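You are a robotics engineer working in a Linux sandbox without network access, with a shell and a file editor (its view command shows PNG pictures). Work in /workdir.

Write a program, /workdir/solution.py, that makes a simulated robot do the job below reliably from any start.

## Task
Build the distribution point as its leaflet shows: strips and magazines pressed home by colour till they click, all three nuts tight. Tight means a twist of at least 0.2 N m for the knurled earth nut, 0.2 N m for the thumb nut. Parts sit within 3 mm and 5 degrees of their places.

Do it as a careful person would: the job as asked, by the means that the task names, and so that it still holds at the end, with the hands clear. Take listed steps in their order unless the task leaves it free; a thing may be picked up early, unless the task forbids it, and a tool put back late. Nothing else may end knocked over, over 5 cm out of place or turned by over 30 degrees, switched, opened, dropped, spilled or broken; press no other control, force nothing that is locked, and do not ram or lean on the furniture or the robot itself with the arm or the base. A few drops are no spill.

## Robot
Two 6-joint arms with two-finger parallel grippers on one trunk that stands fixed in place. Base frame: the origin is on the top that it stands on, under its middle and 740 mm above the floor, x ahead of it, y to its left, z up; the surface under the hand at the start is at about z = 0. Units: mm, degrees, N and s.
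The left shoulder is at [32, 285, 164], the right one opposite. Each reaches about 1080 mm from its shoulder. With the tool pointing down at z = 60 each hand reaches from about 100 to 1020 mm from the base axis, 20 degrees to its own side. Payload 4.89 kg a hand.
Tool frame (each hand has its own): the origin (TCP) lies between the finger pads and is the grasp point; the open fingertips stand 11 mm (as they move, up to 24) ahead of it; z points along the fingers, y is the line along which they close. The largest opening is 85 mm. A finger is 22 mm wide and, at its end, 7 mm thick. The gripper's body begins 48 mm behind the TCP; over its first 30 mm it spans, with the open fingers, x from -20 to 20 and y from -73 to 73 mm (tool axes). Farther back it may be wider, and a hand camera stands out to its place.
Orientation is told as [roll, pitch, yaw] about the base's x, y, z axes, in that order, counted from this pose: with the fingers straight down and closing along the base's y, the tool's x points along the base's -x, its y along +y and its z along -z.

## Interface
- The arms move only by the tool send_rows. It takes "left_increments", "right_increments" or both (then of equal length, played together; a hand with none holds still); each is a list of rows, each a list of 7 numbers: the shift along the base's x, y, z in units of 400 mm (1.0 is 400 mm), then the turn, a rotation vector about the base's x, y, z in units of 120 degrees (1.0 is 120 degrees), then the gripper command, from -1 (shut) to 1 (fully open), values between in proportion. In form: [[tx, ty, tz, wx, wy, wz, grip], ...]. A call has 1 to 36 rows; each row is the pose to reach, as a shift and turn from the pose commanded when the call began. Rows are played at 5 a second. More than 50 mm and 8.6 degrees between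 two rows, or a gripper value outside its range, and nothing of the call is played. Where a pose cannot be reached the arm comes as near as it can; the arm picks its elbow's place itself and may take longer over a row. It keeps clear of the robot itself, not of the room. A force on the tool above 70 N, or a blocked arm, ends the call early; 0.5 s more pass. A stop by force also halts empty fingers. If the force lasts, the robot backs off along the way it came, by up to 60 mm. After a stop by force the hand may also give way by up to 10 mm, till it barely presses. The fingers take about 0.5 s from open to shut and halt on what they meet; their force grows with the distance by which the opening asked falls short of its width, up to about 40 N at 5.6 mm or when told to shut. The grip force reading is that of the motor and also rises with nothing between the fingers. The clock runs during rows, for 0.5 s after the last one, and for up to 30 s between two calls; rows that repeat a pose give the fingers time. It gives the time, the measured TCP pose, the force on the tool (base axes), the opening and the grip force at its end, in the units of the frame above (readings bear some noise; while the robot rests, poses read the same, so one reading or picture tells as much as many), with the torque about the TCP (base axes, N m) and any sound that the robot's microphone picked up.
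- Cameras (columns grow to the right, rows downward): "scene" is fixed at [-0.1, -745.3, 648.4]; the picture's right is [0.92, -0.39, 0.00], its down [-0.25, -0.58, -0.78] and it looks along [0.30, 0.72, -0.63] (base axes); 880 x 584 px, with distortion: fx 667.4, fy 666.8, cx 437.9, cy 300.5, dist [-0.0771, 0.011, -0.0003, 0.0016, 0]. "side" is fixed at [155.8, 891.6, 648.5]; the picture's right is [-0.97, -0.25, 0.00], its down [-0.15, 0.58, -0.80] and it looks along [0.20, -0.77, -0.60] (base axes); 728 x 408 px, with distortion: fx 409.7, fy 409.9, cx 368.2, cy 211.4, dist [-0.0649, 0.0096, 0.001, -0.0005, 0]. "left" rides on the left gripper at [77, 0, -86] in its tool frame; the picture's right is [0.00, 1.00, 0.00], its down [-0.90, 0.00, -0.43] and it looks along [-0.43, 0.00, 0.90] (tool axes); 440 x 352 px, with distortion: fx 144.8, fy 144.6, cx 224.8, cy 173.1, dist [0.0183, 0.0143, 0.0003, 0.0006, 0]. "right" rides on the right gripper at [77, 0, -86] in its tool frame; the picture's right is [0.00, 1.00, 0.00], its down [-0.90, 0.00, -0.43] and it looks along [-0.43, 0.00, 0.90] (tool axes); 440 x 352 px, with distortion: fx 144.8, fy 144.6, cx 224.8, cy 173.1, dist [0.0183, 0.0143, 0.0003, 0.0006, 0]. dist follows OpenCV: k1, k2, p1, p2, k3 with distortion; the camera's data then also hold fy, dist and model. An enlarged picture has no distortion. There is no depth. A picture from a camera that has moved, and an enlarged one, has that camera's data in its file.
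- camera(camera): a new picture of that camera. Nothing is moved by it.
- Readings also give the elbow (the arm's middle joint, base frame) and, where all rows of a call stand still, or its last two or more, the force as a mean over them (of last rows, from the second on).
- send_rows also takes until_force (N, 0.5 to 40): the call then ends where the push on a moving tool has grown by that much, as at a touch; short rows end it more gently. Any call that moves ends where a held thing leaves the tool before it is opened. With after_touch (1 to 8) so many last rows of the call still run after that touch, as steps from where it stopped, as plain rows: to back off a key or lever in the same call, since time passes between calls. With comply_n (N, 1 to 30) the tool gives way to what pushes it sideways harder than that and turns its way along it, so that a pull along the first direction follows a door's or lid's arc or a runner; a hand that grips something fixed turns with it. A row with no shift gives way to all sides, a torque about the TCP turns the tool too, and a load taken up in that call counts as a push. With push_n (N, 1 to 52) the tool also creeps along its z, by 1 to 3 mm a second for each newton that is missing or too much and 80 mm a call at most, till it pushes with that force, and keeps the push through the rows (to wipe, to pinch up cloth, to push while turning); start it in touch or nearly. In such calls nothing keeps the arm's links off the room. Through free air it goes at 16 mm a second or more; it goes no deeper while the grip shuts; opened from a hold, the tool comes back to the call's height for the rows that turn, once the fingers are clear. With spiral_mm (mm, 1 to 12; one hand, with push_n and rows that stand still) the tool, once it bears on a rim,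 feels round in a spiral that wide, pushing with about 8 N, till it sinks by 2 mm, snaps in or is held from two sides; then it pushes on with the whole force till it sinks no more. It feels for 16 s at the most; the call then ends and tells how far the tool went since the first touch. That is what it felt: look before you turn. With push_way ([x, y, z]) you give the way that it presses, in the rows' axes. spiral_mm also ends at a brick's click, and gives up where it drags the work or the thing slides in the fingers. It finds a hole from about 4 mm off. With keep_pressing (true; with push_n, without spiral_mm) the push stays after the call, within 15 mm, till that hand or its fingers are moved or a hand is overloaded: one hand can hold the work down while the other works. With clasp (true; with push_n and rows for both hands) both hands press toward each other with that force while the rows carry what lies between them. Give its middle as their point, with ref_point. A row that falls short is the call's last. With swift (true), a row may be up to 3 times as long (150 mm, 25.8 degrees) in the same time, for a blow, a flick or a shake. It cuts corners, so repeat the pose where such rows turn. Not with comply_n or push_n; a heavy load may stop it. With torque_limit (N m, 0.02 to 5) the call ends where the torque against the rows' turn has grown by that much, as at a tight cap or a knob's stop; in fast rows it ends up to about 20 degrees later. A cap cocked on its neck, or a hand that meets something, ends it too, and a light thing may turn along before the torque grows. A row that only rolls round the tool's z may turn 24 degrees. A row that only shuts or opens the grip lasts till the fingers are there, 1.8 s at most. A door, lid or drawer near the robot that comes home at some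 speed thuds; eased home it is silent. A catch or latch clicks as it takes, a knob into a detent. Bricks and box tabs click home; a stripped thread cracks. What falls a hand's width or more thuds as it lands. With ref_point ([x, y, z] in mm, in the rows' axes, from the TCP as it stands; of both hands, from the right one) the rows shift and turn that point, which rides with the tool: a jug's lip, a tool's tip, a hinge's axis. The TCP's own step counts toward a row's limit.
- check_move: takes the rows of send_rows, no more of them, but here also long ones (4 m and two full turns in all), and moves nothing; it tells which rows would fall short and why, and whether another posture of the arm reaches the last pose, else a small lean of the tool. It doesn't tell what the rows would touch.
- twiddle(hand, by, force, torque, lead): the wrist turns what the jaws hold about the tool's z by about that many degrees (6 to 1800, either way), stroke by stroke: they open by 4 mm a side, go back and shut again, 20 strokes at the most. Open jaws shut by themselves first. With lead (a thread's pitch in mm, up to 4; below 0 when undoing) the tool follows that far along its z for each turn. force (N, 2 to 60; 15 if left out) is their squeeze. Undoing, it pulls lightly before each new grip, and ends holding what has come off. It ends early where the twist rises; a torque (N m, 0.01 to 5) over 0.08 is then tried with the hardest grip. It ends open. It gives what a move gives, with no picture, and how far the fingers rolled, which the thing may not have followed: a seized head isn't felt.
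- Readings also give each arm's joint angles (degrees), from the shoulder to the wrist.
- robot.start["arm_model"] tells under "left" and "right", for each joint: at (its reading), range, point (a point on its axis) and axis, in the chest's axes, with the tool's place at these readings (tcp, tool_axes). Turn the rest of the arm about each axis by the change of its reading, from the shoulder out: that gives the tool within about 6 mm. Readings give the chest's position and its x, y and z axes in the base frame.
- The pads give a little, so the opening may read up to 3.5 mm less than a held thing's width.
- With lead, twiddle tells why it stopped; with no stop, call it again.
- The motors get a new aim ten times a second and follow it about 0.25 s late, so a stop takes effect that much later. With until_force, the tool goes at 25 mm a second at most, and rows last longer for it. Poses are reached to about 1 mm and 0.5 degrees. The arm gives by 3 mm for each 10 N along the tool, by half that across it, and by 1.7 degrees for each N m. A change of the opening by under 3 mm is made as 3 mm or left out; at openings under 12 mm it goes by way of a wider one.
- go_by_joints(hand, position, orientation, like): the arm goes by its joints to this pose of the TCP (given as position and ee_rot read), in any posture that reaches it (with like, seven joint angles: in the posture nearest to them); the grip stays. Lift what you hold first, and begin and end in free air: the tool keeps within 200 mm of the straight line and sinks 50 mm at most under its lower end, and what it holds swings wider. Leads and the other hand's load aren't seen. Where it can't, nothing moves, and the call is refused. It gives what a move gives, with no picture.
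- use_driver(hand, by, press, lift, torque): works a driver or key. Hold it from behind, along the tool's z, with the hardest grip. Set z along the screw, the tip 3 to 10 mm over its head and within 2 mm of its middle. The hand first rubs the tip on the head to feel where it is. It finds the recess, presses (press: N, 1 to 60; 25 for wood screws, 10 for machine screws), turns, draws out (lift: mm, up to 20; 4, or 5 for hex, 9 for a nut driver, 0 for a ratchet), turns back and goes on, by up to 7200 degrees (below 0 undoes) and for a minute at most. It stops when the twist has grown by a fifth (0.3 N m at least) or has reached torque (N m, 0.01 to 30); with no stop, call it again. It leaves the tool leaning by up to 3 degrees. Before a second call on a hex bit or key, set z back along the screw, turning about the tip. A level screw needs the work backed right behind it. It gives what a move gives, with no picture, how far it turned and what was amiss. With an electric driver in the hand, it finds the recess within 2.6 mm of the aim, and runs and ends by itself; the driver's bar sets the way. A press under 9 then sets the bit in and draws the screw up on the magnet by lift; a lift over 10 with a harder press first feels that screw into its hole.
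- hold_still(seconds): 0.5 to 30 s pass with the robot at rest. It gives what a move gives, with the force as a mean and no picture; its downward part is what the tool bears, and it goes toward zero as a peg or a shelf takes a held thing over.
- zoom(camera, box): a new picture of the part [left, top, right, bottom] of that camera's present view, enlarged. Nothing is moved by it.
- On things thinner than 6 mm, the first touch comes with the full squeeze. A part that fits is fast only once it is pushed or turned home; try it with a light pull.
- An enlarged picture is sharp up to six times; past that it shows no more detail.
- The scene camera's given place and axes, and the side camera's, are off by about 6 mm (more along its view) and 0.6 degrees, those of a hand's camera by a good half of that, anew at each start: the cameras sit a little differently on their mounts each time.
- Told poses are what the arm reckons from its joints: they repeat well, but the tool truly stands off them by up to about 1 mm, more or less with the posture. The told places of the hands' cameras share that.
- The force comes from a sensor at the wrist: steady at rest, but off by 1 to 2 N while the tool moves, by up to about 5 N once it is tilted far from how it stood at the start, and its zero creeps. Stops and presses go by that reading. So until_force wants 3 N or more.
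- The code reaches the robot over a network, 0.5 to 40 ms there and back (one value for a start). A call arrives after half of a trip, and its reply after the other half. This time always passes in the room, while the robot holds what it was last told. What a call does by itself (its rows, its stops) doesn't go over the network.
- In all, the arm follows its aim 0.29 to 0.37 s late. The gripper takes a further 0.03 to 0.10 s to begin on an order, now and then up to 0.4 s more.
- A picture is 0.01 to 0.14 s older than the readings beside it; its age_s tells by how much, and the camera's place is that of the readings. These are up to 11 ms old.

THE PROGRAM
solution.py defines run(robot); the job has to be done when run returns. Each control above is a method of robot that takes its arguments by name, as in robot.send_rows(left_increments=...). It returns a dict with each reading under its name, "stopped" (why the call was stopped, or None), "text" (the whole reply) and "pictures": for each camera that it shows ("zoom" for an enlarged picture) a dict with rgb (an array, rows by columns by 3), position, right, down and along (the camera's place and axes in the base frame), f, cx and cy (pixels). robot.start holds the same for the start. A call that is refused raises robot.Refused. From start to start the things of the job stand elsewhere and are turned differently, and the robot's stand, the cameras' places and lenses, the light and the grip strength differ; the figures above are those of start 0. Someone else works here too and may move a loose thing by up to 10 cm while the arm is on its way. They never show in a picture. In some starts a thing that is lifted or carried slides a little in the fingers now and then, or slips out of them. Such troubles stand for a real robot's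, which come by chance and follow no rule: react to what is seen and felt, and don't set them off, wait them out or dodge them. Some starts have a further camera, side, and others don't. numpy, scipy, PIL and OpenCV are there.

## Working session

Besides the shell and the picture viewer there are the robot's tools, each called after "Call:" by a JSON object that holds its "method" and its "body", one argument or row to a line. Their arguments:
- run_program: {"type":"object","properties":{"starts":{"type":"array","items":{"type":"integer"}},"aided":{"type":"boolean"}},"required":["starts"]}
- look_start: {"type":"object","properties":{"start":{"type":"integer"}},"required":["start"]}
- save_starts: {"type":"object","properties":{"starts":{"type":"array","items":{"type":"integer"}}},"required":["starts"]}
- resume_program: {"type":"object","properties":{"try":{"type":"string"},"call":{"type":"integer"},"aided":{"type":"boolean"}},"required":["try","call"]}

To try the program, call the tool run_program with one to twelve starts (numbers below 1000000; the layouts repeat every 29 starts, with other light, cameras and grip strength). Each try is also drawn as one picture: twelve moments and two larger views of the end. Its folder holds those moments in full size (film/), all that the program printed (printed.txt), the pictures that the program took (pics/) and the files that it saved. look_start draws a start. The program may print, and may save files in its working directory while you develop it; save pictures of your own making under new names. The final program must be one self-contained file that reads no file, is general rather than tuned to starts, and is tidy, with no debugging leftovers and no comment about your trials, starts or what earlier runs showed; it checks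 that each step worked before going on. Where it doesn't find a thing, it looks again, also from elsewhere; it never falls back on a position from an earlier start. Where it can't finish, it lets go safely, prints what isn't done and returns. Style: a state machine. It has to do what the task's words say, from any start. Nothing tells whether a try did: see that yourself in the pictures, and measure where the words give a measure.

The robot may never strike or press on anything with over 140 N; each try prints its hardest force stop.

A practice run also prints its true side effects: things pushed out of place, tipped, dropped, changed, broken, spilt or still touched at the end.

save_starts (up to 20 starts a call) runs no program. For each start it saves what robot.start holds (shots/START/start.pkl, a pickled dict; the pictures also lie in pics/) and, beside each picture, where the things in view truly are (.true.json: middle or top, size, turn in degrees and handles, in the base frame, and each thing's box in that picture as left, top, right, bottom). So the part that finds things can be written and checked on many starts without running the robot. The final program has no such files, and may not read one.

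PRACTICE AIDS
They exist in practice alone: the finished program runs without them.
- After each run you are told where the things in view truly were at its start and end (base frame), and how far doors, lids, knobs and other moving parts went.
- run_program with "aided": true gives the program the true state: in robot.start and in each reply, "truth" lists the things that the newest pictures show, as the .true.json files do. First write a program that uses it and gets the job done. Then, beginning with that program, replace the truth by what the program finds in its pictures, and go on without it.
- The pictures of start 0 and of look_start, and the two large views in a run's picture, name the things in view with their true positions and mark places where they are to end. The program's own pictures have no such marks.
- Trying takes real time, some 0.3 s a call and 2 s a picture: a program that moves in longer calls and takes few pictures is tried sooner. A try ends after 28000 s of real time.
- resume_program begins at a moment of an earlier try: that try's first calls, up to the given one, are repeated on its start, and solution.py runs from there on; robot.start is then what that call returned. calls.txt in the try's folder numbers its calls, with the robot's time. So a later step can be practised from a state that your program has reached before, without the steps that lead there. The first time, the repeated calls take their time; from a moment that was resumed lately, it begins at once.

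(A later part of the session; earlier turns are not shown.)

```bash
cd /workdir/dev; cat g_job.py; cat x_dev.py x_run.py build.py sl.py ovm.py fv.py
```

```text
# --------------------------------------------------------------------------------------------------- job

TORQUE = 0.3                    # N m, for every nut
PITCH = 1.0                     # of the threads
TOUCH = 6.0                     # a force that tells of a touch
HOME = 2.0                      # how far over its seat a part may read when it is home
PATIENCE = 150                  # states that one part may take before the job is given up


class Job:
    """The state machine: each state is a method that does one step, checks it, and returns the next state."""

    def __init__(self, robot):
        self.robot, self.room = robot, Room(robot)
        self.eyes, self.case = Eyes(robot, self.room), self.room.case
        self.arm, self.part = self.room.arms[0], self.room.parts[0]
        self.way, self.yaw = None, 0.0          # how the part is gripped, and which way round it goes in
        self.setbacks = collections.Counter()   # with the present part: in all, by arm, and by way
        self.states = 0                         # that it has taken

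    def run(self):
        state = self.begin
        while state:
            self.states += 1
            try:
                state = state() if self.states < PATIENCE else self.give_up()
            except (Trouble, self.robot.Refused) as trouble:
                print(f"{self.part.name}: {trouble}")
                self.note_setback()
                state = self.recover

    def note_setback(self):
        self.setbacks["all"] += 1
        if self.way:
            self.setbacks.update([self.arm, self.way[:2], (self.arm, "yaw", self.yaw)])

    # what to do next

    def begin(self):
        """Raises both hands over everything."""
        for arm in self.room.arms:
            arm.slide(shift(z=max(0.0, 420 - arm.at[2, 3])) @ arm.at, FULL_OPENING, step=45)
        return self.choose

    def choose(self):
        """Goes on with the first part that is not done, from where it is."""
        part = next((part for part in self.room.parts if not part.done), None)
        if part is None:
            return self.finish
        if part is not self.part:
            self.part, self.way, self.setbacks, self.states = part, None, collections.Counter(), 0
        if self.case.pose is None:
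            return self.find
        if part.seated:
            return self.check
        if self.arm.part:
            return self.carry if part.can_go_in(self.arm.hold) else self.hand_over if part.kind.snaps else self.put_down
        return self.approach if part.pose is not None else self.find

    def find(self):
        """Looks where the missing thing was last, then over the whole table, then closer and from other sides."""
        missing = self.case if self.case.pose is None else self.part
        rounds = [[((245, y), 480, 0) for y in (-100, -350, 150, 400, -600, -850)]]
        rounds += [[((x, y), 330, yaw)] for y in (-100, -350, 150, -600, 400, -850) for x, yaw in ((120, 90), (420, -90))]
        if missing.last_place is not None:
            self.room.doubt_round(missing.last_place)
            yaws = 135 * (self.setbacks["all"] - 1 + np.arange(3))
            rounds[:0] = [[(missing.last_place, height, yaw)] for height, yaw in zip((300, 240, 240), yaws)]
        for stations in rounds:
            for spot, height, yaw in stations:
                arm = self.room.sought() and self.visit(spot, height, yaw)
                if arm:
                    self.eyes.scan(arm, missing)
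            if missing.pose is not None:
                return self.choose
        print(f"the {missing.name} was not found")
        return self.give_up

    def visit(self, spot, height, yaw):
        """Takes a camera over the spot; gives its arm, or None if neither gets there."""
        for arm, tool in self.room.vantages(spot, height, yaw)[:3]:
            with contextlib.suppress(Trouble):
                self.room.make_way(arm, [tool])
                self.room.travel(arm, tool, None if arm.part else FULL_OPENING)
                if not arm.calibrated:
                    self.eyes.calibrate(arm)
                return arm
        return None

    # picking up

    def grip_pose(self):
        return self.part.pose @ self.way.grip

    def approach(self):
        """Takes a hand over the part and measures it from there."""
        part = self.part
        self.way = self.room.best_pick(part, part.pose, self.arm, self.setbacks)
        if self.way is None:
            part.lose(part.pose)
            raise Trouble("no way to grip it was found")
        arm = self.arm = self.way.arm
        tool = self.grip_pose()
        hover = tool @ shift(z=-HOVER)
        self.room.make_way(arm, [tool, hover])
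        self.ready_camera(arm)
        self.room.travel(arm, hover, self.way.opening)
        self.eyes.measure_lying(arm, part, 12, faces=part.last_place is not None and part.kind in (BAR, NUT))
        distance, angle = gap(tool, self.grip_pose())
        return self.grip if distance < 7 and angle < 10 else self.approach

    def ready_camera(self, arm):
        """Calibrates the arm's camera if the survey did not."""
        for park in PARKS:
            if not arm.calibrated:
                self.room.travel(arm, arm.tool_pose(park), FULL_OPENING)
                self.eyes.calibrate(arm)

    def grip(self):
        """Feels down round the part, looks once more, shuts the fingers and lifts it."""
        arm, part = self.arm, self.part
        arm.engaged = True
        arm.slide(self.grip_pose() @ shift(z=-HOVER * 0.6))
        self.reach_in(arm, self.grip_pose())
        self.eyes.measure_lying(arm, part, 4.5)
        arm.send([self.grip_pose()] * 2, until_force=TOUCH)
        flat = part.lies_flat()
        self.take(arm, part.pose)
        if part.is_over(self.case.pose, arm.at @ arm.hold):
            self.yaw = heading(inv(self.case.pose) @ arm.at @ arm.hold)
            return self.press
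        if not flat and arm.feel((0, 0, 30), 3 * TOUCH):
            raise Trouble("it is caught under something")
        arm.slide(shift(z=lift_of(part)) @ arm.at)
        arm.engaged = False
        self.eyes.measure_hold(arm)
        return self.choose

    def reach_in(self, arm, tool):
        if arm.feel(tool[:3, 3] - arm.at[:3, 3], TOUCH):
            raise Trouble("the open fingers met something")
        if gap(arm.at, tool)[0] > 3:
            raise Trouble("the hand did not get to it")

    def take(self, arm, at):
        """Shuts the fingers on the part, which has that pose."""
        hold = self.part.squared(inv(arm.at) @ at)
        arm.set_fingers(0)
        if abs(arm.opening - self.part.width(hold)) > 4:
            raise Trouble(f"the fingers shut to {arm.opening} mm, which is not its width")
        arm.part, arm.hold = self.part, hold
        self.part.pose = None
        self.eyes.learn_hold(arm)

    def hand_over(self):
        """Passes a long part that is not held by its top to the other hand, which takes it a quarter turn nearer to that."""
        giver, part = self.arm, self.part
        taker, meetings = self.room.other(giver), self.room.meetings(giver)
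        if not meetings:
            self.note_setback()
            return self.put_down
        _, given, grip = meetings[self.setbacks["all"] % len(meetings)]
        self.room.make_way(giver, [given])
        self.ready_camera(taker)
        self.room.travel(giver, given)
        self.eyes.measure_hold(giver)
        self.room.travel(taker, giver.at @ giver.hold @ grip @ shift(z=-HOVER), part.width(inv(grip)) + 20)
        taker.engaged = True
        taker.slide(self.eyes.measure_offered(taker) @ grip @ shift(z=-HOVER * 0.6))
        self.reach_in(taker, self.eyes.measure_offered(taker) @ grip)
        self.take(taker, self.eyes.measure_offered(taker))
        self.arm, giver.part = taker, None
        giver.engaged, taker.engaged = True, False
        self.withdraw(giver, 18)
        self.eyes.measure_hold(taker)
        return self.choose

    def put_down(self):
        """Takes the part over a free spot of the table, as nearly upright as its hold allows, to be gripped anew."""
        arm = self.arm
        tool = self.room.best_spot(arm, self.setbacks["all"]) @ inv(arm.hold)
        hover = shift(z=lift_of(self.part)) @ tool
        self.room.make_way(arm, [tool, hover])
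        self.room.travel(arm, hover)
        return self.let_go

    def let_go(self):
        """Lowers the part till it touches, and opens the fingers."""
        arm, part = self.arm, self.part
        arm.engaged = True
        arm.feel((0, 0, -apply(arm.at @ arm.hold, part.hull[:, :3])[:, 2].min() - 12), TOUCH)
        arm.part, part.pose = None, part.settled(arm.at @ arm.hold)
        self.withdraw(arm, 10)
        return self.choose

    def withdraw(self, arm, extra):
        """Opens the fingers by so much more and draws the empty hand back."""
        if extra:
            arm.set_fingers(arm.opening + extra)
        arm.feel(-arm.at[:3, 2] * HOVER * 0.5, 2 * TOUCH)
        arm.slide(arm.at @ shift(z=-HOVER * 0.5))
        arm.engaged = False

    # fitting

    def seat_pose(self):
        """The tool's pose with the held part at its seat."""
        return self.case.pose @ self.part.seat @ turn(Z, self.yaw) @ inv(self.arm.hold)

    def height(self):
        """How far over its seat the held part is."""
        return self.arm.at[2, 3] - self.seat_pose()[2, 3]

    def carry(self):
        """Takes the part high over its seat, and measures the case and the hold from there."""
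        arm, part = self.arm, self.part
        options = self.room.seat_options(arm, part, arm.hold)
        if not options or self.setbacks[arm] % 4 == 3:
            self.note_setback()
            return self.put_down
        self.yaw = max((merit - 4 * self.setbacks[arm, "yaw", yaw], yaw) for merit, yaw in options)[1]
        tool = self.seat_pose()
        hover = self.room.hover_over(arm, tool, part, arm.hold)[0]
        self.room.make_way(arm, [tool, hover])
        self.room.travel(arm, hover)
        self.eyes.measure_lying(arm, self.case, 9)
        self.eyes.measure_hold(arm)
        distance, angle = gap(tool, self.seat_pose())
        return self.line_up if distance < 7 and angle < 5 else self.carry

    def line_up(self):
        """Lowers the part till it hangs just over the case, and lines it up there by sight."""
        arm, over = self.arm, shift(z=self.part.kind.entry + GAUGE)
        if np.linalg.norm((arm.at - self.seat_pose())[:2, 3]) > 20:
            self.room.travel(arm, over @ self.seat_pose())
        arm.engaged = True
        arm.slide(shift(z=max(0.0, self.height() - over[2, 3]) / 2) @ over @ self.seat_pose())
        arm.slide(over @ self.seat_pose())
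        for _ in range(4):
            self.eyes.measure_hold(arm)
            self.eyes.measure_seat(arm)
            distance, angle = gap(arm.at, over @ self.seat_pose())
            arm.slide(over @ self.seat_pose())
            if distance < 1.0 and angle < 0.7:
                return self.press
        raise Trouble("it could not be lined up")

    def press(self):
        """Feels the part down into its seat, and presses it home."""
        arm, kind = self.arm, self.part.kind
        sounds = self.sink(TOUCH)
        if self.height() > kind.inside:
            sounds += self.sink(2 * TOUCH)
        if self.height() > kind.inside:
            sounds += arm.send([arm.at] * 2, push_n=10, spiral_mm=3)["text"]
        if self.height() > kind.inside:
            raise Trouble(f"it stays {self.height():.1f} mm over its seat")
        if kind is NUT:
            return self.tighten
        sounds += self.sink(kind.push)
        if kind.snaps and "snap" not in sounds:
            sounds += self.sink(kind.push + 6)
        if self.height() > HOME or kind.snaps and "snap" not in sounds and not arm.feel((0, 0, 5), TOUCH, 1):
            raise Trouble(f"it did not go home, and is {self.height():.1f} mm over its seat")
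        return self.release

    def sink(self, force):
        """Lowers the part till it meets the force; gives the reply's text, which tells of sounds."""
        self.arm.feel((0, 0, -self.height() - 4 - 0.35 * force), force)
        return self.arm.reply["text"]

    def tighten(self):
        """Runs the nut down its thread till the twist reaches the torque."""
        arm, part = self.arm, self.part
        held_at, hold = arm.at @ arm.hold, inv(part.grip(Z))
        self.yaw = heading(inv(self.case.pose) @ arm.at @ hold)
        start = pose(self.case.pose[:3, :3], held_at[:3, 3]) @ turn(Z, self.yaw) @ inv(hold)
        if np.greater(gap(arm.at, start), (1.5, 2.0)).any():
            arm.set_fingers(arm.opening + 12)
            arm.swing(start)
        arm.part, arm.hold, part.seated = None, hold, True
        stopped = arm.twiddle(by=1080, force=15, torque=TORQUE, lead=PITCH)["stopped"]
        while not stopped and self.height() > -5:
            arm.swing(shift(z=arm.at[2, 3] - start[2, 3]) @ start)
            stopped = arm.twiddle(by=1080, force=15, torque=TORQUE, lead=PITCH)["stopped"]
        part.tight = "torque asked" in (stopped or "")
        if not part.tight:
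            raise Trouble(f"it did not get tight: {stopped or 'it turns on and on'}")
        self.withdraw(arm, 0)
        return self.check

    def release(self):
        arm, part = self.arm, self.part
        arm.part, part.seated = None, True
        self.withdraw(arm, 3.4 if part.kind is MAGAZINE else 8)
        return self.check

    def check(self):
        """Looks whether the part sits at its seat now that the hand has let go."""
        arm, part = self.arm, self.part
        if np.linalg.norm((arm.at - self.case.pose @ part.seat)[:3, 3]) > 220:
            arm = self.visit((self.case.pose @ part.seat)[:2, 3], 200, 0) or arm
        self.eyes.measure_lying(arm, self.case, 9)
        seat, at = self.case.pose @ part.seat, self.eyes.measure_seated(arm, part)
        if at is None:
            part.seated = False
            part.lose(seat)
            raise Trouble("it is not at its seat")
        distance, angle = gap(seat, at)
        if distance > 2.8 or angle > 4 or part.kind is NUT and not part.tight:
            part.seated, part.pose = False, at
            raise Trouble(f"it sits {distance:.1f} mm and {angle:.1f} degrees off its seat")
        part.done = True
        self.case.take_in(part)
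        print(f"{part.name}: done")
        return self.choose

    # ending

    def recover(self):
        """Finds out what the hands hold, and takes them back into free air."""
        reply = self.robot.hold_still(seconds=0.5)
        for arm in self.room.arms:
            arm.read(reply)
            arm.at = arm.measured
            if arm.part and arm.opening < arm.part.width(arm.hold) - 6:
                arm.part.lose(arm.at @ arm.hold)
                arm.part = None
        for arm in self.room.arms:
            if arm.engaged and not arm.part:
                self.withdraw(arm, 8 if arm.grip == -1 else 0)
            elif arm.engaged and arm.feel((0, 0, 40), 2 * TOUCH):
                return self.release
            arm.engaged = False
        return self.choose

    def give_up(self):
        """Sets down what is held, and tells what is not done."""
        print("not done:", ", ".join(part.name for part in self.room.parts if not part.done))
        self.states = 0
        for step in (self.recover, self.put_down, self.let_go):
            with contextlib.suppress(Trouble, self.robot.Refused):
                if step == self.recover or self.arm.part:
                    step()
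        return self.finish

    def finish(self):
        """Takes the hands clear."""
        for arm in self.room.arms:
            with contextlib.suppress(Trouble, self.robot.Refused):
                if arm.at[2, 3] < 250:
                    self.room.travel(arm, arm.tool_pose(PARKS[0]))


def run(robot):
    Job(robot).run()


# ---- development wrapper (not part of the final program)
import pickle, time, os, traceback, sys
class Logged:
    def __init__(s,robot): s._r=robot; s.start=robot.start; s.Refused=robot.Refused; s._f=open('log.txt','w'); s._n=0; s.t=0
    def note(s,txt): s._f.write('## '+txt+'\n'); s._f.flush()
    def __getattr__(s,name):
        def call(**kw):
            t=time.time(); s._n+=1
            try: r=getattr(s._r,name)(**kw)
            except s.Refused as e: s.note(f'REFUSED {s._n} {name} {e}'); raise
            s.t=r.get('time_s',s.t)
            if name=='zoom': return r
            args={k:(f"{len(v)}r {np.round(np.array(v[-1])*([400]*3+[120]*3+[1]),1).tolist()}" if k.endswith('increments') else v) for k,v in kw.items()}
            side='left' if ('left_increments' in kw or kw.get('hand')=='left') else 'right'
            other='right' if side=='left' else 'left'
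            lines=[l for l in r['text'].split('\n') if not l.startswith(('chest',other+'_',side+'_elbow',side+' joints allow'))]
            s._f.write(f"#{s._n} {side[0].upper()} {name} {args} -> "+'; '.join(lines).replace(side+'_','')[:900]+'\n'); s._f.flush()
            return r
        return call
def f1(v): return '['+' '.join('%.1f'%x for x in v)+']'
def overlay(view,solid,at,name,text,guess=None):
    im=np.ascontiguousarray(view.rgb[:,:,::-1])
    if at is not None:
        P,_=view.outline(solid,at,0)
        for u in view.project(P): cv2.circle(im,(int(u[0]*16),int(u[1]*16)),10,(255,0,255),-1,cv2.LINE_AA,4)
    cv2.putText(im,text,(2,12),0,0.42,(0,255,255),1,cv2.LINE_AA)
    cv2.imwrite(f'ov/{name}.jpg',im,[1,88])
def develop(robot,patience=None,stop_after=None,drops=None,skip=()):
    global PATIENCE,best_match
    if patience: PATIENCE=patience
    os.makedirs('ov',exist_ok=True); log=Logged(robot); job=Job(log); depth=[0]; k=[0]; tries={}
    def name_of(solid):
        for t in job.room.things:
            if solid is t.solid: return t.name
            if solid is t.sketch: return t.name+'~'
        return next((a.part.name+'*' for a in job.room.arms if a.part and a.looks is solid),'pads')
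    dump=open('fits.pkl','wb')
    def record(view,solid,caller,kind,start,frame,args,at,q,t,shade):
        name=name_of(solid); tw=to_twist(inv(frame)@at@inv(start)@frame); k[0]+=1
        like,shown=view.likeness(solid,at,shade) if shade else (0,0)
        log.note(f'  see {log._n}_{k[0]} {caller} {name} q={q:.2f} like={like:.2f}/{shown:.1f} d={f1(tw)} at={f1(at[:3,3])} yaw={heading(at):.1f} up={f1(at[2,:3])} px={view.scale(at[:3,3]):.1f} cpu={time.process_time()-t:.1f}')
        overlay(view,solid,at,f'{log._n:04d}_{k[0]}',f'{k[0]} #{log._n} {caller} {name} {q:.2f}')
        pickle.dump(dict(n=log._n,k=k[0],caller=caller,kind=kind,name=name,start=start,frame=frame,args=args,at=at,q=q,cam=view.pose,f=view.f,centre=view.centre,
            rgb=cv2.imencode('.png',view.rgb)[1],free=cv2.imencode('.png',view.free)[1],screens=[(s.all_low,s.all_high,p) for s,p in view.screens],tool=job.arm.at,side=job.arm.side,
            done=[p.name for p in job.room.parts if p.done and p.seated]),dump); dump.flush()
    def wrapv(kind):
        f=getattr(View,kind)
        def g(view,solid,start,frame,*a,**kw):
            depth[0]+=1; t=time.process_time()
            try: at,q=f(view,solid,start,frame,*a,**kw)
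            finally: depth[0]-=1
            if depth[0]==0:
                caller=sys._getframe(1).f_code.co_name
                if caller=='measure': caller=sys._getframe(2).f_code.co_name
                if name_of(solid)[-1]=='*':
                    best=tries.setdefault(log._n,[]); best.append(q)
                    if len(best)>1 and q<max(best[:-1])+0.03: return at,q
                record(view,solid,caller,kind,start,frame,a,at,q,t,a[3] if kind=='search' and len(a)>3 else None)
            return at,q
        setattr(View,kind,g)
    wrapv('search'); wrapv('fit'); bm=best_match
    def best_match(view,thing,solid,trials,*a):
        depth[0]+=1; t=time.process_time()
        try: q,at=bm(view,thing,solid,trials,*a)
        finally: depth[0]-=1
        caller=sys._getframe(1).f_code.co_name
        if caller!='identify' or q>0.55 or thing.last_place is not None and thing.pose is None: record(view,solid,caller,'match',trials[0][1],trials[0][2],(trials,*a),at,q,t,thing.halo)
        return q,at
    dice=np.random.default_rng(int(abs(robot.start['left_position'][0]*1000+robot.start['right_position'][1]*10))); dropped=set()
    for p in job.room.parts: p.done=p.name in skip
    def drop():
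        arm,part,room=job.arm,job.part,job.room; dropped.add(part.name); mode=drops(part,dice)
        if not mode: return
        for _ in range(200):
            if mode=='case':
                spot=(job.case.pose@part.seat)[:2,3]*0.5+job.case.pose[:2,3]*0.5+dice.uniform(-55,55,2)*(0.5 if part.kind is COVER else 1)
                tool=on_table(*spot,dice.uniform(0,360))@shift(z=POST_TOP+24)@inv(arm.hold)
            else:
                tool=shift(*dice.uniform(-120,120,2),dice.uniform(30,70))@pose(at=arm.at[:3,3])@turn(Z,dice.uniform(0,360))@turn((X,Y)[dice.integers(2) if not part.kind.snaps and part.kind is not BAR else 0],dice.uniform(50,85))@TOOL_DOWN
                if np.linalg.norm((tool-job.case.pose)[:2,3])<190 or tool[0,3]>470: continue
            if room.spare(arm,tool,60,part,arm.hold)>2 and room.best_park(arm,[tool])[1]>2:
                room.make_way(arm,[tool]); room.travel(arm,tool); arm.set_fingers(70); arm.send([arm.at]*3); arm.set_fingers(0); raise Trouble('TEST DROP '+mode)
    def wraps(name):
        f=getattr(job,name)
        def g():
            a=job.arm; hold=f' hold={f1(to_twist(a.hold@job.way.grip))}' if a.part and job.way and job.way.arm is a else f' HOLD={f1(to_twist(a.hold))}' if a.part else ''
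            log.note(f'STATE {name} {job.part.name} {a.side} t={log.t:.0f} call={log._n} way={job.way and (job.way.number,round(job.way.opening))}{hold}')
            if stop_after and name=='choose' and job.room.parts[stop_after-1].done: return job.finish
            try:
                if drops and name in('carry','hand_over') and job.part.name not in dropped: drop()
                r=f()
            except (Trouble,robot.Refused) as e: log.note(f'TROUBLE in {name}: {e}'); print(f'[t={log.t:.0f} call={log._n} {name}]',end=' '); raise
            if name in('press','tighten'): log.note(f'  height {job.height():.2f}')
            if name=='find': log.note('FOUND '+'; '.join(f'{t.name} {f1(apply(t.pose,t.middle))} {t.score:.2f}' for t in job.room.things if t.pose is not None and (t is job.part or log.t<100 or t is job.case))+' MISSING '+str([t.name for t in job.room.sought() if t.pose is None]))
            if drops and name=='give_up': job.part.done=True; job.arm.part=None; return job.choose
            return r
        setattr(job,name,g)
    for name in 'begin choose find approach grip hand_over put_down let_go carry line_up press tighten release check recover give_up finish'.split(): wraps(name)
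    sink=job.sink
    def sink2(force):
        r=sink(force); log.note(f'  sink {force} -> height {job.height():.2f} side {f1((job.arm.at-job.seat_pose())[:2,3])} {"SNAP" if "snap" in r else ""}'); return r
    job.sink=sink2
    try: job.run()
    except Exception: traceback.print_exc(file=sys.stdout)
    print('end t',log.t,'calls',log._n)
_print=print
def print(*a,**k):
    if not str(a[0]).endswith(': done'): _print(*[str(x)[:130] for x in a],**k)
def run(robot): develop(robot,patience=50,drops=lambda part,dice:'table',skip=('green strip','green magazine','blue magazine','blue strip','cover','first thumb nut','second thumb nut'))
import sys,glob,os
os.chdir('/workdir/dev')
files=sorted(glob.glob('[a-h]_*.py'))
src=''.join(open(f).read() for f in files)
open('lib.py','w').write(src)
if len(sys.argv)>1:
    extra=''.join(open(f).read() for f in sys.argv[1:] if f!='final')
    open('../solution.py','w').write(src+extra)
import sys,re,glob
# sl.py run [from to] [all]   : notes only, or everything with 'all'
f=glob.glob(f'/workdir/runs/{sys.argv[1]}/log.txt')[0]
a=int(sys.argv[2]) if len(sys.argv)>2 else 0; b=int(sys.argv[3]) if len(sys.argv)>3 else 10**9; full=len(sys.argv)>4; n=0
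for e in open(f).read().split('\n'):
    m=re.match(r'#(\d+)',e) or re.search(r'see (\d+)_',e) or re.search(r'call=(\d+)',e)
    if m: n=int(m.group(1))
    if not a<=n<=b or not e or (not full and not e.startswith('##')) or 'STATE choose' in e: continue
    for x,y in [("_increments",""),("the force on the tool changed by as much as was asked","FORCE"),("the commanded pose now lies on the row's line, as far along as the tool got",""),("the commanded pose is now the measured one","=meas"),("send_rows ",""),("position: ","p"),("ee_rot: ","r"),("mean force: ","mF"),("finger_force: ","ff"),("force: ","F"),("moment: ","M"),("width: ","w"),("time_s: ","t"),("'",""),(", ",","),(".0,",","),(".0]","]"),("stopped in row","STOP"),("## ",""),("-0.0 ","0 "),("-0.0]","0]"),("-0.0,","0,"),(" 0.0 "," 0 "),("[0.0 ","[0 "),("measure_","")]: e=e.replace(x,y)
    if full and sys.argv[4]!='j': e=re.sub(r'joint angles: \[[^\]]*\];?','',e); e=re.sub(r'; F\[[^\]]*\]; mF','; mF',e)
    print(e.strip())
# ovm.py run cols k1 k2 ...  (overlay numbers k) -> pics/m.png
import sys,glob,cv2,numpy as np
fs=[glob.glob(f'/workdir/runs/{sys.argv[1]}/ov/*_{k}.jpg')[0] for k in sys.argv[3:]]; c=int(sys.argv[2])
M=np.zeros(((len(fs)+c-1)//c*352,c*440,3),np.uint8)
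for i,f in enumerate(fs):
    im=cv2.imread(f)[:352,:440]; M[i//c*352:i//c*352+im.shape[0],i%c*440:i%c*440+im.shape[1]]=im
cv2.imwrite('/workdir/pics/m.png',M)
# load fits.pkl records as Views
import pickle,sys,numpy as np,cv2
sys.path.insert(0,'/workdir/dev')
from lib import *
def records(run):
    out=[]
    with open(f'/workdir/runs/{run}/fits.pkl','rb') as f:
        while True:
            try: out.append(pickle.load(f))
            except Exception: break
    return out
def view_of(r,screens=True):
    c=r['cam']; v=View(dict(rgb=cv2.imdecode(r['rgb'],1),f=r['f'],cx=r['centre'][0],cy=r['centre'][1],right=c[:3,0],down=c[:3,1],along=c[:3,2],position=c[:3,3]),np.eye(4))
    v.free=cv2.imdecode(r['free'],0)
    if screens: v.screens=[(Solid([(l[0],h[0],l[1],h[1],l[2],h[2],'~') for l,h in zip(lo,hi)]),p) for lo,hi,p in r['screens']]
    return v
THINGS={t.name:t for t in [Thing('case',CASE,'grey')]+make_parts()}
def f1(v): return '['+' '.join('%5.1f'%x for x in v)+']'
def draw(view,solid,at,text='',z=1):
    im=np.ascontiguousarray(view.rgb[:,:,::-1]); im=cv2.resize(im,None,fx=z,fy=z,interpolation=cv2.INTER_CUBIC)
    if at is not None:
        P,_=view.outline(solid,at,0)
        for u in (view.project(P)+0.5)*z-0.5: cv2.circle(im,(int(u[0]*16),int(u[1]*16)),8,(255,0,255),-1,cv2.LINE_AA,4)
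    cv2.putText(im,text,(2,12),0,0.42,(0,255,255),1,cv2.LINE_AA); return im
def mont(ims,c,out='/workdir/pics/m.png'):
    h=max(i.shape[0] for i in ims); w=max(i.shape[1] for i in ims)
    M=np.zeros(((len(ims)+c-1)//c*h,c*w,3),np.uint8)
    for i,im in enumerate(ims): M[i//c*h:i//c*h+im.shape[0],i%c*w:i%c*w+im.shape[1]]=im
    cv2.imwrite(out,M)
```

```bash
cd /workdir/dev; for s in 6 9 12 14; do echo == $s; grep -n "TROUBLE" ../runs/021_start$s/log.txt | cut -c1-140 | awk -F: '{print $1": "$2": "$3}' | uniq -c -f1 | head -40; done
```

```text
== 6
      2 75: ## TROUBLE in carry:  TEST DROP table
      1 419: ## TROUBLE in grip:  the first grommet is not where it was
      2 456: ## TROUBLE in carry:  TEST DROP table
      2 629: ## TROUBLE in approach:  the second grommet is not where it was
      2 840: ## TROUBLE in grip:  the second grommet is not where it was
      2 1041: ## TROUBLE in carry:  TEST DROP table
      9 1220: ## TROUBLE in approach:  no way to grip it was found
== 9
      1 74: ## TROUBLE in carry:  TEST DROP table
      3 102: ## TROUBLE in approach:  no way to grip it was found
      1 206: ## TROUBLE in grip:  the open fingers met something
      4 213: ## TROUBLE in approach:  no way to grip it was found
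      1 319: ## TROUBLE in carry:  TEST DROP table
      1 407: ## TROUBLE in grip:  the first grommet is not where it was
      1 451: ## TROUBLE in carry:  TEST DROP table
     11 479: ## TROUBLE in approach:  no way to grip it was found
      1 793: ## TROUBLE in hand_over:  TEST DROP table
      1 897: ## TROUBLE in carry:  TEST DROP table
== 12
      2 134: ## TROUBLE in carry:  TEST DROP table
      9 313: ## TROUBLE in approach:  no way to grip it was found
      1 562: ## TROUBLE in carry:  TEST DROP table
      1 592: ## TROUBLE in grip:  the open fingers met something
      1 608: ## TROUBLE in grip:  the fingers shut to 4.0 mm, which is not its width
      2 631: ## TROUBLE in grip:  the fingers shut to 0.0 mm, which is not its width
      1 665: ## TROUBLE in approach:  the first grommet is not where it was
      1 703: ## TROUBLE in grip:  the fingers shut to 0.0 mm, which is not its width
      3 711: ## TROUBLE in approach:  no way to grip it was found
      1 797: ## TROUBLE in grip:  the second grommet is not where it was
      1 843: ## TROUBLE in carry:  TEST DROP table
      1 989: ## TROUBLE in hand_over:  TEST DROP table
      1 1096: ## TROUBLE in hand_over:  no free way was found for the left arm
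== 14
      1 91: ## TROUBLE in carry:  TEST DROP table
      8 107: ## TROUBLE in approach:  no way to grip it was found
      3 242: ## TROUBLE in carry:  TEST DROP table
      1 534: ## TROUBLE in hand_over:  TEST DROP table
      1 639: ## TROUBLE in carry:  TEST DROP table
      9 675: ## TROUBLE in approach:  no way to grip it was found
```

```bash
cd /workdir/dev; for x in "6 419" "9 407" "12 797" "6 840"; do set -- $x; echo == $1; sed -n "$(($2-14)),$(($2+12))p" ../runs/021_start$1/log.txt | grep '^##' | cut -c1-220; done
```

```text
== 6
##   see 448_186 measure_lying case q=0.85 like=0.76/0.9 d=[0.3 -2.5 -0.4 -0.0 -0.0 -0.4] at=[319.4 -43.8 -0.4] yaw=-91.9 up=[0.0 -0.0 1.0] px=0.8 cpu=0.5
##   see 449_187 measure_seated earth nut q=0.83 like=0.91/1.0 d=[-0.1 0.5 0.6 0.0 -0.1 -0.0] at=[260.0 -41.8 34.2] yaw=-91.9 up=[0.0 0.0 1.0] px=3.8 cpu=0.2
## STATE choose earth nut left t=1137 call=449 way=(5, 42)
## STATE approach first grommet left t=1137 call=449 way=None
##   see 455_188 measure_lying first grommet q=0.89 like=0.94/1.0 d=[0.4 -0.7 0.3 0.1 0.1 -0.1] at=[554.9 -359.0 0.3] yaw=-179.9 up=[-0.0 0.0 1.0] px=4.2 cpu=0.3
## STATE grip first grommet right t=1148 call=455 way=(35, 31)
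##   see 458_189 measure_lying first grommet q=0.13 like=-0.00/1.0 d=[4.3 -1.5 -0.0 0.0 0.0 -3.0] at=[550.6 -357.5 -0.0] yaw=177.1 up=[-0.0 0.0 1.0] px=6.0 cpu=0.2
## TROUBLE in grip: the first grommet is not where it was
## STATE recover first grommet right t=1154 call=458 way=(35, 31)
## STATE choose first grommet right t=1160 call=461 way=(35, 31)
## STATE find first grommet right t=1160 call=461 way=(35, 31)
##   see 465_190 identify orange magazine~ q=0.65 like=0.79/1.0 d=[-6.8 -1.1 0.0 0.0 -0.0 2.9] at=[318.2 -335.2 0.0] yaw=2.9 up=[0.0 0.0 1.0] px=2.1 cpu=0.4
##   see 467_191 identify green strip~ q=0.71 like=0.67/0.8 d=[10.2 10.2 -0.2 0.1 0.0 8.1] at=[342.8 -236.5 -0.2] yaw=83.1 up=[-0.0 0.0 1.0] px=2.0 cpu=0.4
##   see 471_192 identify blue magazine~ q=0.68 like=0.80/1.0 d=[-7.1 -1.0 0.0 -0.0 -0.1 2.8] at=[300.6 -403.4 0.0] yaw=10.3 up=[0.0 -0.0 1.0] px=2.2 cpu=0.4
##   see 472_193 identify blue strip~ q=0.83 like=0.74/0.8 d=[2.3 4.6 -0.1 0.1 -0.0 4.4] at=[398.6 -243.2 -0.1] yaw=79.4 up=[0.0 0.0 1.0] px=1.9 cpu=0.4
== 9
##   height 68.55
## STATE check earth nut right t=964 call=379 way=(35, 42)
##   see 380_185 measure_lying case q=0.83 like=0.77/0.9 d=[1.0 0.7 0.7 -0.1 0.0 0.2] at=[323.7 85.9 0.7] yaw=-91.2 up=[-0.0 -0.0 1.0] px=0.8 cpu=0.5
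##   see 381_186 measure_seated earth nut q=0.81 like=0.92/1.0 d=[0.3 -0.5 0.3 0.1 0.1 -0.0] at=[263.3 86.9 35.1] yaw=-91.2 up=[-0.0 -0.0 1.0] px=4.4 cpu=0.2
## STATE choose earth nut right t=964 call=381 way=(35, 42)
## STATE approach first grommet right t=964 call=381 way=None
##   see 384_187 measure_lying first grommet q=0.92 like=0.94/1.0 d=[0.3 -0.4 0.2 0.0 -0.1 0.1] at=[475.1 -41.7 0.2] yaw=-5.7 up=[0.0 0.0 1.0] px=4.3 cpu=0.3
## STATE grip first grommet right t=969 call=384 way=(0, 31)
##   see 387_188 measure_lying first grommet q=0.13 like=-0.01/1.0 d=[-4.3 -4.7 0.0 -0.0 0.0 -9.0] at=[470.4 -46.0 0.0] yaw=-14.7 up=[-0.0 -0.0 1.0] px=6.0 cpu=0.3
## TROUBLE in grip: the first grommet is not where it was
## STATE recover first grommet right t=974 call=387 way=(0, 31)
## STATE choose first grommet right t=980 call=390 way=(0, 31)
## STATE find first grommet right t=980 call=390 way=(0, 31)
##   see 394_189 identify green strip~ q=0.68 like=0.82/0.3 d=[-6.2 6.0 -0.0 0.1 -0.0 0.4] at=[310.7 -137.5 -0.0] yaw=82.9 up=[0.0 0.0 1.0] px=2.3 cpu=0.4
##   see 395_190 identify blue strip~ q=0.80 like=0.75/1.0 d=[-0.3 2.6 0.2 0.0 0.0 2.2] at=[364.9 -120.2 0.2] yaw=99.7 up=[-0.0 0.0 1.0] px=2.4 cpu=0.4
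##   see 396_191 identify earth nut~ q=0.40 like=0.40/1.0 d=[-10.8 -11.2 13.0 -70.1 -68.7 -70.2] at=[373.3 -42.2 13.0] yaw=-84.3 up=[1.0 0.0 0.0] px=2.4 cpu=0.7
##   see 397_192 identify earth nut~ q=0.15 like=0.06/1.0 d=[3.1 4.4 13.0 123.4 -8.1 123.4] at=[335.0 -32.3 13.0] yaw=-3.3 up=[1.0 -0.0 -0.0] px=3.3 cpu=0.7
== 12
## STATE recover first grommet left t=1057 call=764 way=None
## STATE choose first grommet left t=1070 call=765 way=None
## STATE approach second grommet left t=1070 call=765 way=None
##   see 771_347 measure_lying second grommet q=0.92 like=0.96/1.0 d=[0.9 -0.7 -0.1 0.0 -0.1 0.0] at=[464.6 -139.4 -0.1] yaw=11.8 up=[0.0 0.0 1.0] px=4.4 cpu=0.3
## STATE grip second grommet left t=1081 call=771 way=(0, 31)
##   see 774_348 measure_lying second grommet q=0.14 like=0.00/1.0 d=[-2.8 1.6 0.0 0.0 0.0 7.9] at=[461.5 -138.4 0.0] yaw=19.7 up=[-0.0 0.0 1.0] px=5.9 cpu=0.2
## TROUBLE in grip: the second grommet is not where it was
## STATE recover second grommet left t=1087 call=774 way=(0, 31)
## STATE choose second grommet left t=1093 call=777 way=(0, 31)
## STATE find second grommet left t=1093 call=777 way=(0, 31)
##   see 783_349 identify orange magazine~ q=0.85 like=0.96/0.8 d=[-2.7 21.1 11.1 90.0 -3.5 -3.5] at=[344.8 -228.7 11.1] yaw=-4.5 up=[-0.0 1.0 -0.0] px=2.1 cpu=0.3
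##   see 785_350 identify green strip~ q=0.78 like=0.78/0.7 d=[0.2 5.6 0.3 -0.0 -0.0 2.1] at=[306.9 -134.6 0.3] yaw=92.1 up=[0.0 -0.0 1.0] px=2.4 cpu=0.4
== 6
## STATE approach second grommet right t=1847 call=827 way=(35, 31)
##   see 832_406 measure_lying second grommet q=0.74 like=0.88/0.9 d=[-6.6 -7.1 -8.6 4.0 0.3 1.5] at=[229.8 -103.1 18.9] yaw=-92.9 up=[-0.1 0.1 1.0] px=4.0 cpu=1.2
## STATE approach second grommet left t=1920 call=832 way=(2, 31)
##   see 835_407 measure_lying second grommet q=0.84 like=0.92/0.8 d=[2.4 -3.1 -4.3 -5.9 -7.3 0.9] at=[225.5 -106.5 14.5] yaw=-92.2 up=[0.0 0.0 1.0] px=4.1 cpu=1.2
## STATE grip second grommet left t=1924 call=835 way=(0, 31)
##   see 838_408 measure_lying second grommet q=0.40 like=0.80/0.7 d=[0.0 0.0 -0.0 -0.0 0.0 0.0] at=[225.5 -106.5 14.5] yaw=-92.2 up=[0.0 0.0 1.0] px=5.8 cpu=0.3
## TROUBLE in grip: the second grommet is not where it was
## STATE recover second grommet left t=1930 call=838 way=(0, 31)
## STATE choose second grommet left t=1936 call=841 way=(0, 31)
## STATE find second grommet left t=1936 call=841 way=(0, 31)
##   see 847_409 identify orange magazine~ q=0.70 like=0.81/1.0 d=[-0.6 -9.4 -0.0 0.0 0.0 3.6] at=[319.4 -333.4 -0.0] yaw=3.6 up=[-0.0 0.0 1.0] px=1.7 cpu=0.3
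##   see 848_410 identify orange strip~ q=0.78 like=0.81/1.0 d=[0.3 2.5 0.1 0.0 0.0 -3.7] at=[150.0 -178.7 0.1] yaw=86.3 up=[-0.0 0.0 1.0] px=1.8 cpu=0.3
```

```bash
cd /workdir/dev; python3 sl.py 021_start6 | awk '/TEST DROP/{c++} c>=6' | grep -E "magazine|TROUBLE|FOUND" | head -24 | cut -c1-200; echo; python3 sl.py 021_start14 | awk '/TEST DROP/{c++} c>=6' | grep -E "magazine|TROUBLE|FOUND" | head -14 | cut -c1-200; echo;  sed -n 1075,1105p ../runs/021_start12/log.txt | cut -c1-260
```

```text
TROUBLE in carry: TEST DROP table
STATE recover orange magazine left t=2516 call=1090 way=(0,38) hold=[0 0.1 0.2 0.2 -0.1 -0.1]
STATE find orange magazine left t=2517 call=1091 way=(0,38)
see 1097_544 identify orange magazine~ q=0.63 like=0.83/1.0 d=[0 0.4 28.7 180.0 0.5 0] at=[364.6 -223.5 28.7] yaw=82.8 up=[0 0 -1] px=2.6 cpu=0.5
see 1098_546 identify orange magazine~ q=0.32 like=0.25/1.0 d=[10.0 -0.6 28.5 180.0 1.4 -0] at=[356.9 -298.7 28.5] yaw=83.4 up=[0 0 -1] px=2.6 cpu=0.5
see 1099_547 identify green magazine~ q=0.77 like=0.70/1.0 d=[-1.7 17.8 11.3 90.2 2.1 2.1] at=[269.4 -481.4 11.3] yaw=175.1 up=[0 1.0 -0] px=1.6 cpu=0.5
see 1103_549 identify blue magazine~ q=0.72 like=0.80/1.0 d=[0.4 1.0 0.4 0.1 0 2.7] at=[302.8 -402.6 0.4] yaw=10.2 up=[0 0 1] px=1.7 cpu=0.4
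see 1107_554 rummage orange magazine~ q=0.70 like=0.88/1.0 d=[-0.1 0 -33.3 177.6 1.2 25.1] at=[364.1 -229.7 29.7] yaw=84.3 up=[0.4 0 -0.9] px=2.4 cpu=18.5
see 1108_555 rummage orange magazine~ q=0.29 like=0.30/0.5 d=[-4.2 -5.4 -9.1 -112.1 12.0 95.1] at=[358.6 -57.2 50.9] yaw=87.7 up=[-0.4 -0.5 -0.8] px=2.2 cpu=16.8
see 1109_556 rummage orange magazine~ q=0.25 like=0.38/1.0 d=[14.7 7.2 16.3 -27.6 22.6 20.7] at=[354.3 -142.1 58] yaw=108.0 up=[-0.4 -0.5 0.8] px=2.6 cpu=14.4
see 1110_557 rummage orange magazine~ q=0.25 like=0.28/1.0 d=[14.0 0.2 -14.5 -173.2 -1.7 -47.4] at=[356.1 -295.2 47.4] yaw=84.0 up=[0.2 0 -1] px=2.6 cpu=16.7
see 1114_559 identify orange magazine~ q=0.63 like=0.84/1.0 d=[-2.4 2.2 28.7 180.0 0.7 0] at=[362.5 -222.4 28.7] yaw=82.9 up=[0 0 -1] px=2.4 cpu=0.4
see 1115_561 identify orange magazine~ q=0.22 like=0.22/1.0 d=[9.5 4.8 28.5 179.8 -7.8 0] at=[355.2 -295.8 28.5] yaw=85.1 up=[0 0 -1] px=2.0 cpu=0.4
see 1116_562 identify green magazine~ q=0.68 like=0.69/1.0 d=[0.3 20.4 10.9 90.0 2.2 2.2] at=[267.1 -480.5 10.9] yaw=175.3 up=[0 1.0 -0] px=2.2 cpu=0.5
see 1118_564 identify blue magazine~ q=0.63 like=0.80/1.0 d=[-0.7 -10.4 0.4 -0.2 0 2.9] at=[300.7 -400.7 0.4] yaw=10.4 up=[0 0 1] px=1.9 cpu=0.5
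see 1127_574 rummage orange magazine~ q=0.46 like=0.45/1.0 d=[-0.3 6.3 7.6 87.3 20.6 -31.1] at=[342.8 -222.2 57.7] yaw=82.0 up=[-0.4 0.9 -0] px=2.2 cpu=12.9
see 1128_575 rummage orange magazine~ q=0.25 like=0.17/1.0 d=[-1.6 -4.0 18.6 146.1 -3.6 -104.7] at=[347.8 -74.9 78.5] yaw=87.7 up=[0 0 -1] px=2.6 cpu=13.1
see 1129_576 rummage orange magazine~ q=0.24 like=0.30/1.0 d=[4.5 8.1 42.9 -29.7 -25.4 -2.5] at=[351.9 -152.6 79.3] yaw=102.0 up=[0.5 -0.4 0.8] px=2.4 cpu=12.8
see 1130_577 rummage orange magazine~ q=0.28 like=0.29/1.0 d=[14.8 3.5 0.7 -172.9 9.3 -47.7] at=[355.5 -288.3 62.1] yaw=84.3 up=[0.2 0 -1] px=1.9 cpu=11.5
see 1135_579 identify orange magazine~ q=0.67 like=0.84/1.0 d=[-0.4 0.4 28.6 -179.9 -3.6 0] at=[364.6 -224.6 28.6] yaw=84.8 up=[0 0 -1] px=1.8 cpu=0.4
see 1137_581 identify green magazine~ q=0.58 like=0.58/1.0 d=[9.1 18.2 11.1 90.1 2.1 2.1] at=[276.1 -483.7 11.1] yaw=175.2 up=[0 1.0 -0] px=2.3 cpu=0.5
see 1151_596 rummage orange magazine~ q=0.65 like=0.82/1.0 d=[-2.4 0.5 -29.5 -178.6 -1.3 -5.2] at=[363.9 -230.4 34.2] yaw=83.6 up=[0.2 0 -1] px=1.6 cpu=17.3
see 1152_597 rummage orange magazine~ q=0.27 like=0.30/0.8 d=[-22.2 0.5 -9.3 0.9 -44.6 0] at=[371.1 -159.0 23.5] yaw=83.9 up=[0.7 0 0.7] px=2.5 cpu=11.5
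see 1153_598 rummage orange magazine~ q=0.32 like=0.36/1.0 d=[17.0 2.1 -2.8 -177.6 9.9 0.5] at=[358.1 -281.7 57.4] yaw=83.1 up=[-0.4 0 -0.9] px=2.3 cpu=16.6

TROUBLE in carry: TEST DROP table
STATE recover orange magazine left t=853 call=587 way=(175,38) hold=[0.3 -0.2 -0.5 0 0.1 0.1]
STATE find orange magazine left t=854 call=588 way=(175,38)
see 595_201 identify orange magazine~ q=0.65 like=0.86/1.0 d=[-0.6 -0.9 28.4 179.9 -4.9 0] at=[236.0 -340.9 28.4] yaw=146.9 up=[0 0 -1] px=2.5 cpu=0.4
see 598_203 identify blue magazine~ q=0.60 like=0.76/1.0 d=[3.2 -2.0 -0.3 0.2 -0.1 -0.2] at=[310.4 -518.2 -0.3] yaw=157.3 up=[0 0 1] px=2.3 cpu=0.4
see 604_209 rummage orange magazine~ q=0.61 like=0.75/1.0 d=[3.9 -0.5 -34.0 177.7 -5.3 -1.6] at=[229.6 -338.1 30.2] yaw=145.1 up=[-0.2 0 -1] px=2.4 cpu=11.7
see 605_210 rummage orange magazine~ q=0.25 like=0.30/1.0 d=[14.6 1.3 -13.7 177.6 -5.4 12.2] at=[282.9 -376.0 45.5] yaw=142.4 up=[-0.4 0.1 -0.9] px=2.5 cpu=11.3
see 609_212 identify orange magazine~ q=0.73 like=0.87/1.0 d=[2.9 -1.0 28.0 -179.9 5.8 -0] at=[235.5 -340.2 28] yaw=146.3 up=[0 0 -1] px=2.7 cpu=0.3
see 615_219 rummage orange magazine~ q=0.61 like=0.80/1.0 d=[8.3 -1.2 -46.6 -178.6 6.1 -10.5] at=[232.2 -335.6 17.7] yaw=145.4 up=[-0.1 0 -1] px=2.2 cpu=8.5
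see 616_220 rummage orange magazine~ q=0.25 like=0.32/1.0 d=[-17.7 1.7 -16.8 178.0 5.8 -0.5] at=[185.4 -311.5 43.5] yaw=150.1 up=[0.3 0.1 -0.9] px=2.4 cpu=8.2
FOUND case [295.6 -78.1 47.8] 1.00; orange magazine [235.5 -340.2 13.7] 0.73 MISSING []
STATE approach orange magazine left t=901 call=616 way=(175,38)
TROUBLE in approach: no way to grip it was found
STATE recover orange magazine left t=901 call=616 way=None

#992 L send_rows {'left_increments': '18r [-24.6, -290.7, -20.4, 0.9, -1.1, -92.3, 0.0]'} -> time_s: 1404.7; position: [304.8, -239.7, 97.9]; ee_rot: [0.0, -0.1, 175.7]; force: [-0.2, -0.3, -0.2]; moment: [0.04, -0.01, 0.0]; width: 45.0; finger_force: 0.1; joi
##   see 993_438 measure_lying orange magazine q=0.85 like=0.92/1.0 d=[-0.7 -0.7 0.0 0.1 -0.1 0.1] at=[343.4 -228.6 11.0] yaw=-4.4 up=[0.0 1.0 -0.0] px=2.0 cpu=0.5
## STATE grip orange magazine left t=1405 call=993 way=(75, 44)
#994 L send_rows {'left_increments': '4r [-0.4, -1.1, -28.4, -0.0, -0.2, -0.1, 0.0]'} -> time_s: 1406.7; position: [305.0, -240.7, 69.3]; ee_rot: [-0.1, 0.4, 175.2]; force: [-0.3, -0.2, 0.3]; moment: [0.05, -0.03, 0.0]; width: 45.0; finger_force: 0.0; joint an
#995 L send_rows {'left_increments': '15r [0.1, 0.0, -42.0, 0.0, 0.0, 0.0, 0.0]', 'until_force': 6.0} -> time_s: 1410.3; position: [304.6, -240.5, 27.5]; ee_rot: [-0.1, 0.4, 175.2]; force: [-0.3, -0.2, 0.5]; moment: [0.04, -0.05, -0.01]; width: 45.0; finger_fo
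##   see 996_439 measure_lying orange magazine q=0.83 like=0.93/1.0 d=[0.1 -0.1 -0.4 0.2 -0.3 0.0] at=[343.5 -228.7 10.6] yaw=-4.4 up=[0.0 1.0 -0.0] px=2.4 cpu=0.3
#997 L send_rows {'left_increments': '2r [-0.4, -0.1, -0.6, 0.0, 0.1, 0.4, 0.0]', 'until_force': 6.0} -> time_s: 1411.7; position: [304.6, -240.7, 26.7]; ee_rot: [-0.1, -0.1, 175.7]; force: [-0.6, -0.3, 0.6]; moment: [0.06, -0.07, 0.0]; width: 45.0; finger_for
#998 L send_rows {'left_increments': '1r [0.0, 0.0, 0.0, 0.0, 0.0, 0.0, -1.0]'} -> time_s: 1412.7; position: [304.5, -240.8, 27.1]; ee_rot: [0.0, -0.1, 175.7]; force: [-0.3, -0.3, 1.1]; mean force: [-0.55, -0.19, 0.79]; moment: [0.03, -0.1, -0.01]; width: 27.3
##   see 999_440 learn_hold orange magazine q=0.80 like=0.00/0.0 d=[-0.2 0.3 0.2 0.5 0.6 0.1] at=[343.5 -228.8 10.8] yaw=-4.4 up=[0.0 1.0 -0.0] px=2.0 cpu=0.0
#1000 L send_rows {'left_increments': '5r [0.0, 0.0, 70.0, 0.0, 0.0, 0.0, -1.0]'} -> time_s: 1414.4; position: [304.2, -241.0, 97.2]; ee_rot: [-0.1, -0.2, 175.7]; force: [-0.3, -0.2, -0.8]; moment: [0.05, 0.0, -0.02]; width: 27.3; finger_force: 36.8; joint ang
##   see 1001_441 measure_hold orange magazine* q=0.79 like=0.00/0.0 d=[-0.0 -0.1 0.0 -0.0 -0.1 0.0] at=[343.2 -229.1 80.9] yaw=-4.4 up=[0.0 1.0 -0.0] px=2.0 cpu=0.0
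## STATE choose orange magazine left t=1414 call=1001 way=(75, 44) hold=[-0.2 0.2 0.3 0.4 0.5 0.1]
## STATE hand_over orange magazine left t=1414 call=1001 way=(75, 44) hold=[-0.2 0.2 0.3 0.4 0.5 0.1]
#1002 R check_move {'right_increments': '8r [-157.9, -222.2, 0.0, -0.0, 0.0, -45.0, 0.2]'} -> every row is in reach
#1003 R send_rows {'right_increments': '9r [-157.9, -222.2, 0.0, -0.0, 0.0, -45.0, 0.2]'} -> time_s: 1417.2; position: [248.5, -722.1, 441.3]; ee_rot: [-0.2, -0.2, -79.9]; force: [0.8, 1.1, 0.0]; moment: [-0.13, 0.12, 0.01]; width: 49.6; finger_force: 0.0; joi
#1004 L check_move {'left_increments': '26r [-117.5, 108.9, 52.6, -38.6, -55.4, 107.3, -1.0]'} -> left hand would fall short: row 4, 5, 6, 7, 8, 9, 10, 11, 12, 13, 14, 15, 16, 17, 18, 19, 20, 21, 22, 23, 24, 25, 26 (row 4: the arm would meet the other arm; sho
#1005 L check_move {'left_increments': '30r [-117.5, 108.9, 52.6, -38.6, -55.4, 107.3, -1.0]'} -> left hand would fall short: row 23, 24, 25, 26, 27, 28, 29, 30 (row 23: the arm would meet the robot's body; short by 17.0 mm and 1.0 degrees; another posture of 
#1006 L check_move {'left_increments': '30r [-117.5, 108.9, 52.6, -38.6, -55.4, 107.3, -1.0]'} -> left hand would fall short: row 23, 24, 25, 26, 27, 28, 29, 30 (row 23: the arm would meet the robot's body; short by 63.0 mm and 1.0 degrees; another posture of 
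#1007 L check_move {'left_increments': '28r [-117.5, 108.9, 52.6, -38.6, -55.4, 107.3, -1.0]'} -> left hand would fall short: row 4, 5, 6, 7 (row 4: the arm would meet the other arm; short by 26.0 mm and 3.0 degrees; another posture of the arm reaches the last
#1008 L check_move {'left_increments': '30r [-117.5, 108.9, 52.6, -38.6, -55.4, 107.3, -1.0]'} -> left hand would fall short: row 24, 25, 26, 27, 28, 29, 30 (row 24: the arm would meet the robot's body; short by 56.0 mm and 0.0 degrees; another posture of the 
#1009 L check_move {'left_increments': '30r [-117.5, 108.9, 52.6, -38.6, -55.4, 107.3, -1.0]'} -> left hand would fall short: row 23, 24, 25, 26, 27, 28, 29, 30 (row 23: the arm would meet the robot's body; short by 19.0 mm and 0.0 degrees; another posture of 
## TROUBLE in hand_over: no free way was found for the left arm
## STATE recover orange magazine left t=1417 call=1009 way=(75, 44) hold=[-0.2 0.2 0.3 0.4 0.5 0.1]
#1010 R hold_still {'seconds': 0.5} -> time_s: 1418.8; position: [248.8, -721.9, 441.3]; ee_rot: [-0.2, -0.2, -79.9]; force: [0.6, 1.0, 0.1]; mean force: [0.72, 0.96, 0.14]; moment: [-0.11, 0.07, 0.01]; width: 49.6; finger_force: 0.0; joint angles: [-80.0, -19
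## STATE choose orange magazine left t=1419 call=1010 way=(75, 44) hold=[-0.2 0.2 0.3 0.4 0.5 0.1]
## STATE hand_over orange magazine left t=1419 call=1010 way=(75, 44) hold=[-0.2 0.2 0.3 0.4 0.5 0.1]
#1011 L check_move {'left_increments': '11r [-11.9, 242.6, 254.5, -45.5, 2.4, 3.9, -1.0]'} -> every row is in reach
#1012 L send_rows {'left_increments': '12r [-11.9, 242.6, 254.5, -45.5, 2.4, 3.9, -1.0]'} -> time_s: 1422.1; position: [291.8, 1.6, 351.3]; ee_rot: [45.2, -0.5, 179.5]; force: [-1.9, 0.7, -2.0]; moment: [-0.25, -0.17, 0.16]; width: 27.3; finger_force: 36.6; jo
##   see 1013_442 measure_hold orange magazine* q=0.56 like=0.00/0.0 d=[-0.0 0.4 -0.1 -0.0 -0.1 -0.2] at=[329.6 0.5 329.2] yaw=-0.1 up=[-0.0 0.7 0.7] px=2.0 cpu=0.0
#1014 R check_move {'right_increments': '20r [89.1, 651.1, -41.7, 38.0, -31.3, 75.3, 0.2]'} -> every row is in reach
#1015 R send_rows {'right_increments': '21r [89.1, 651.1, -41.7, 38.0, -31.3, 75.3, -0.0]'} -> time_s: 1427.3; position: [337.6, -70.7, 399.3]; ee_rot: [45.2, 0.1, 0.1]; force: [1.8, 0.1, 0.1]; moment: [-0.1, 0.13, 0.16]; width: 41.5; finger_force: 0.1; joint 
```

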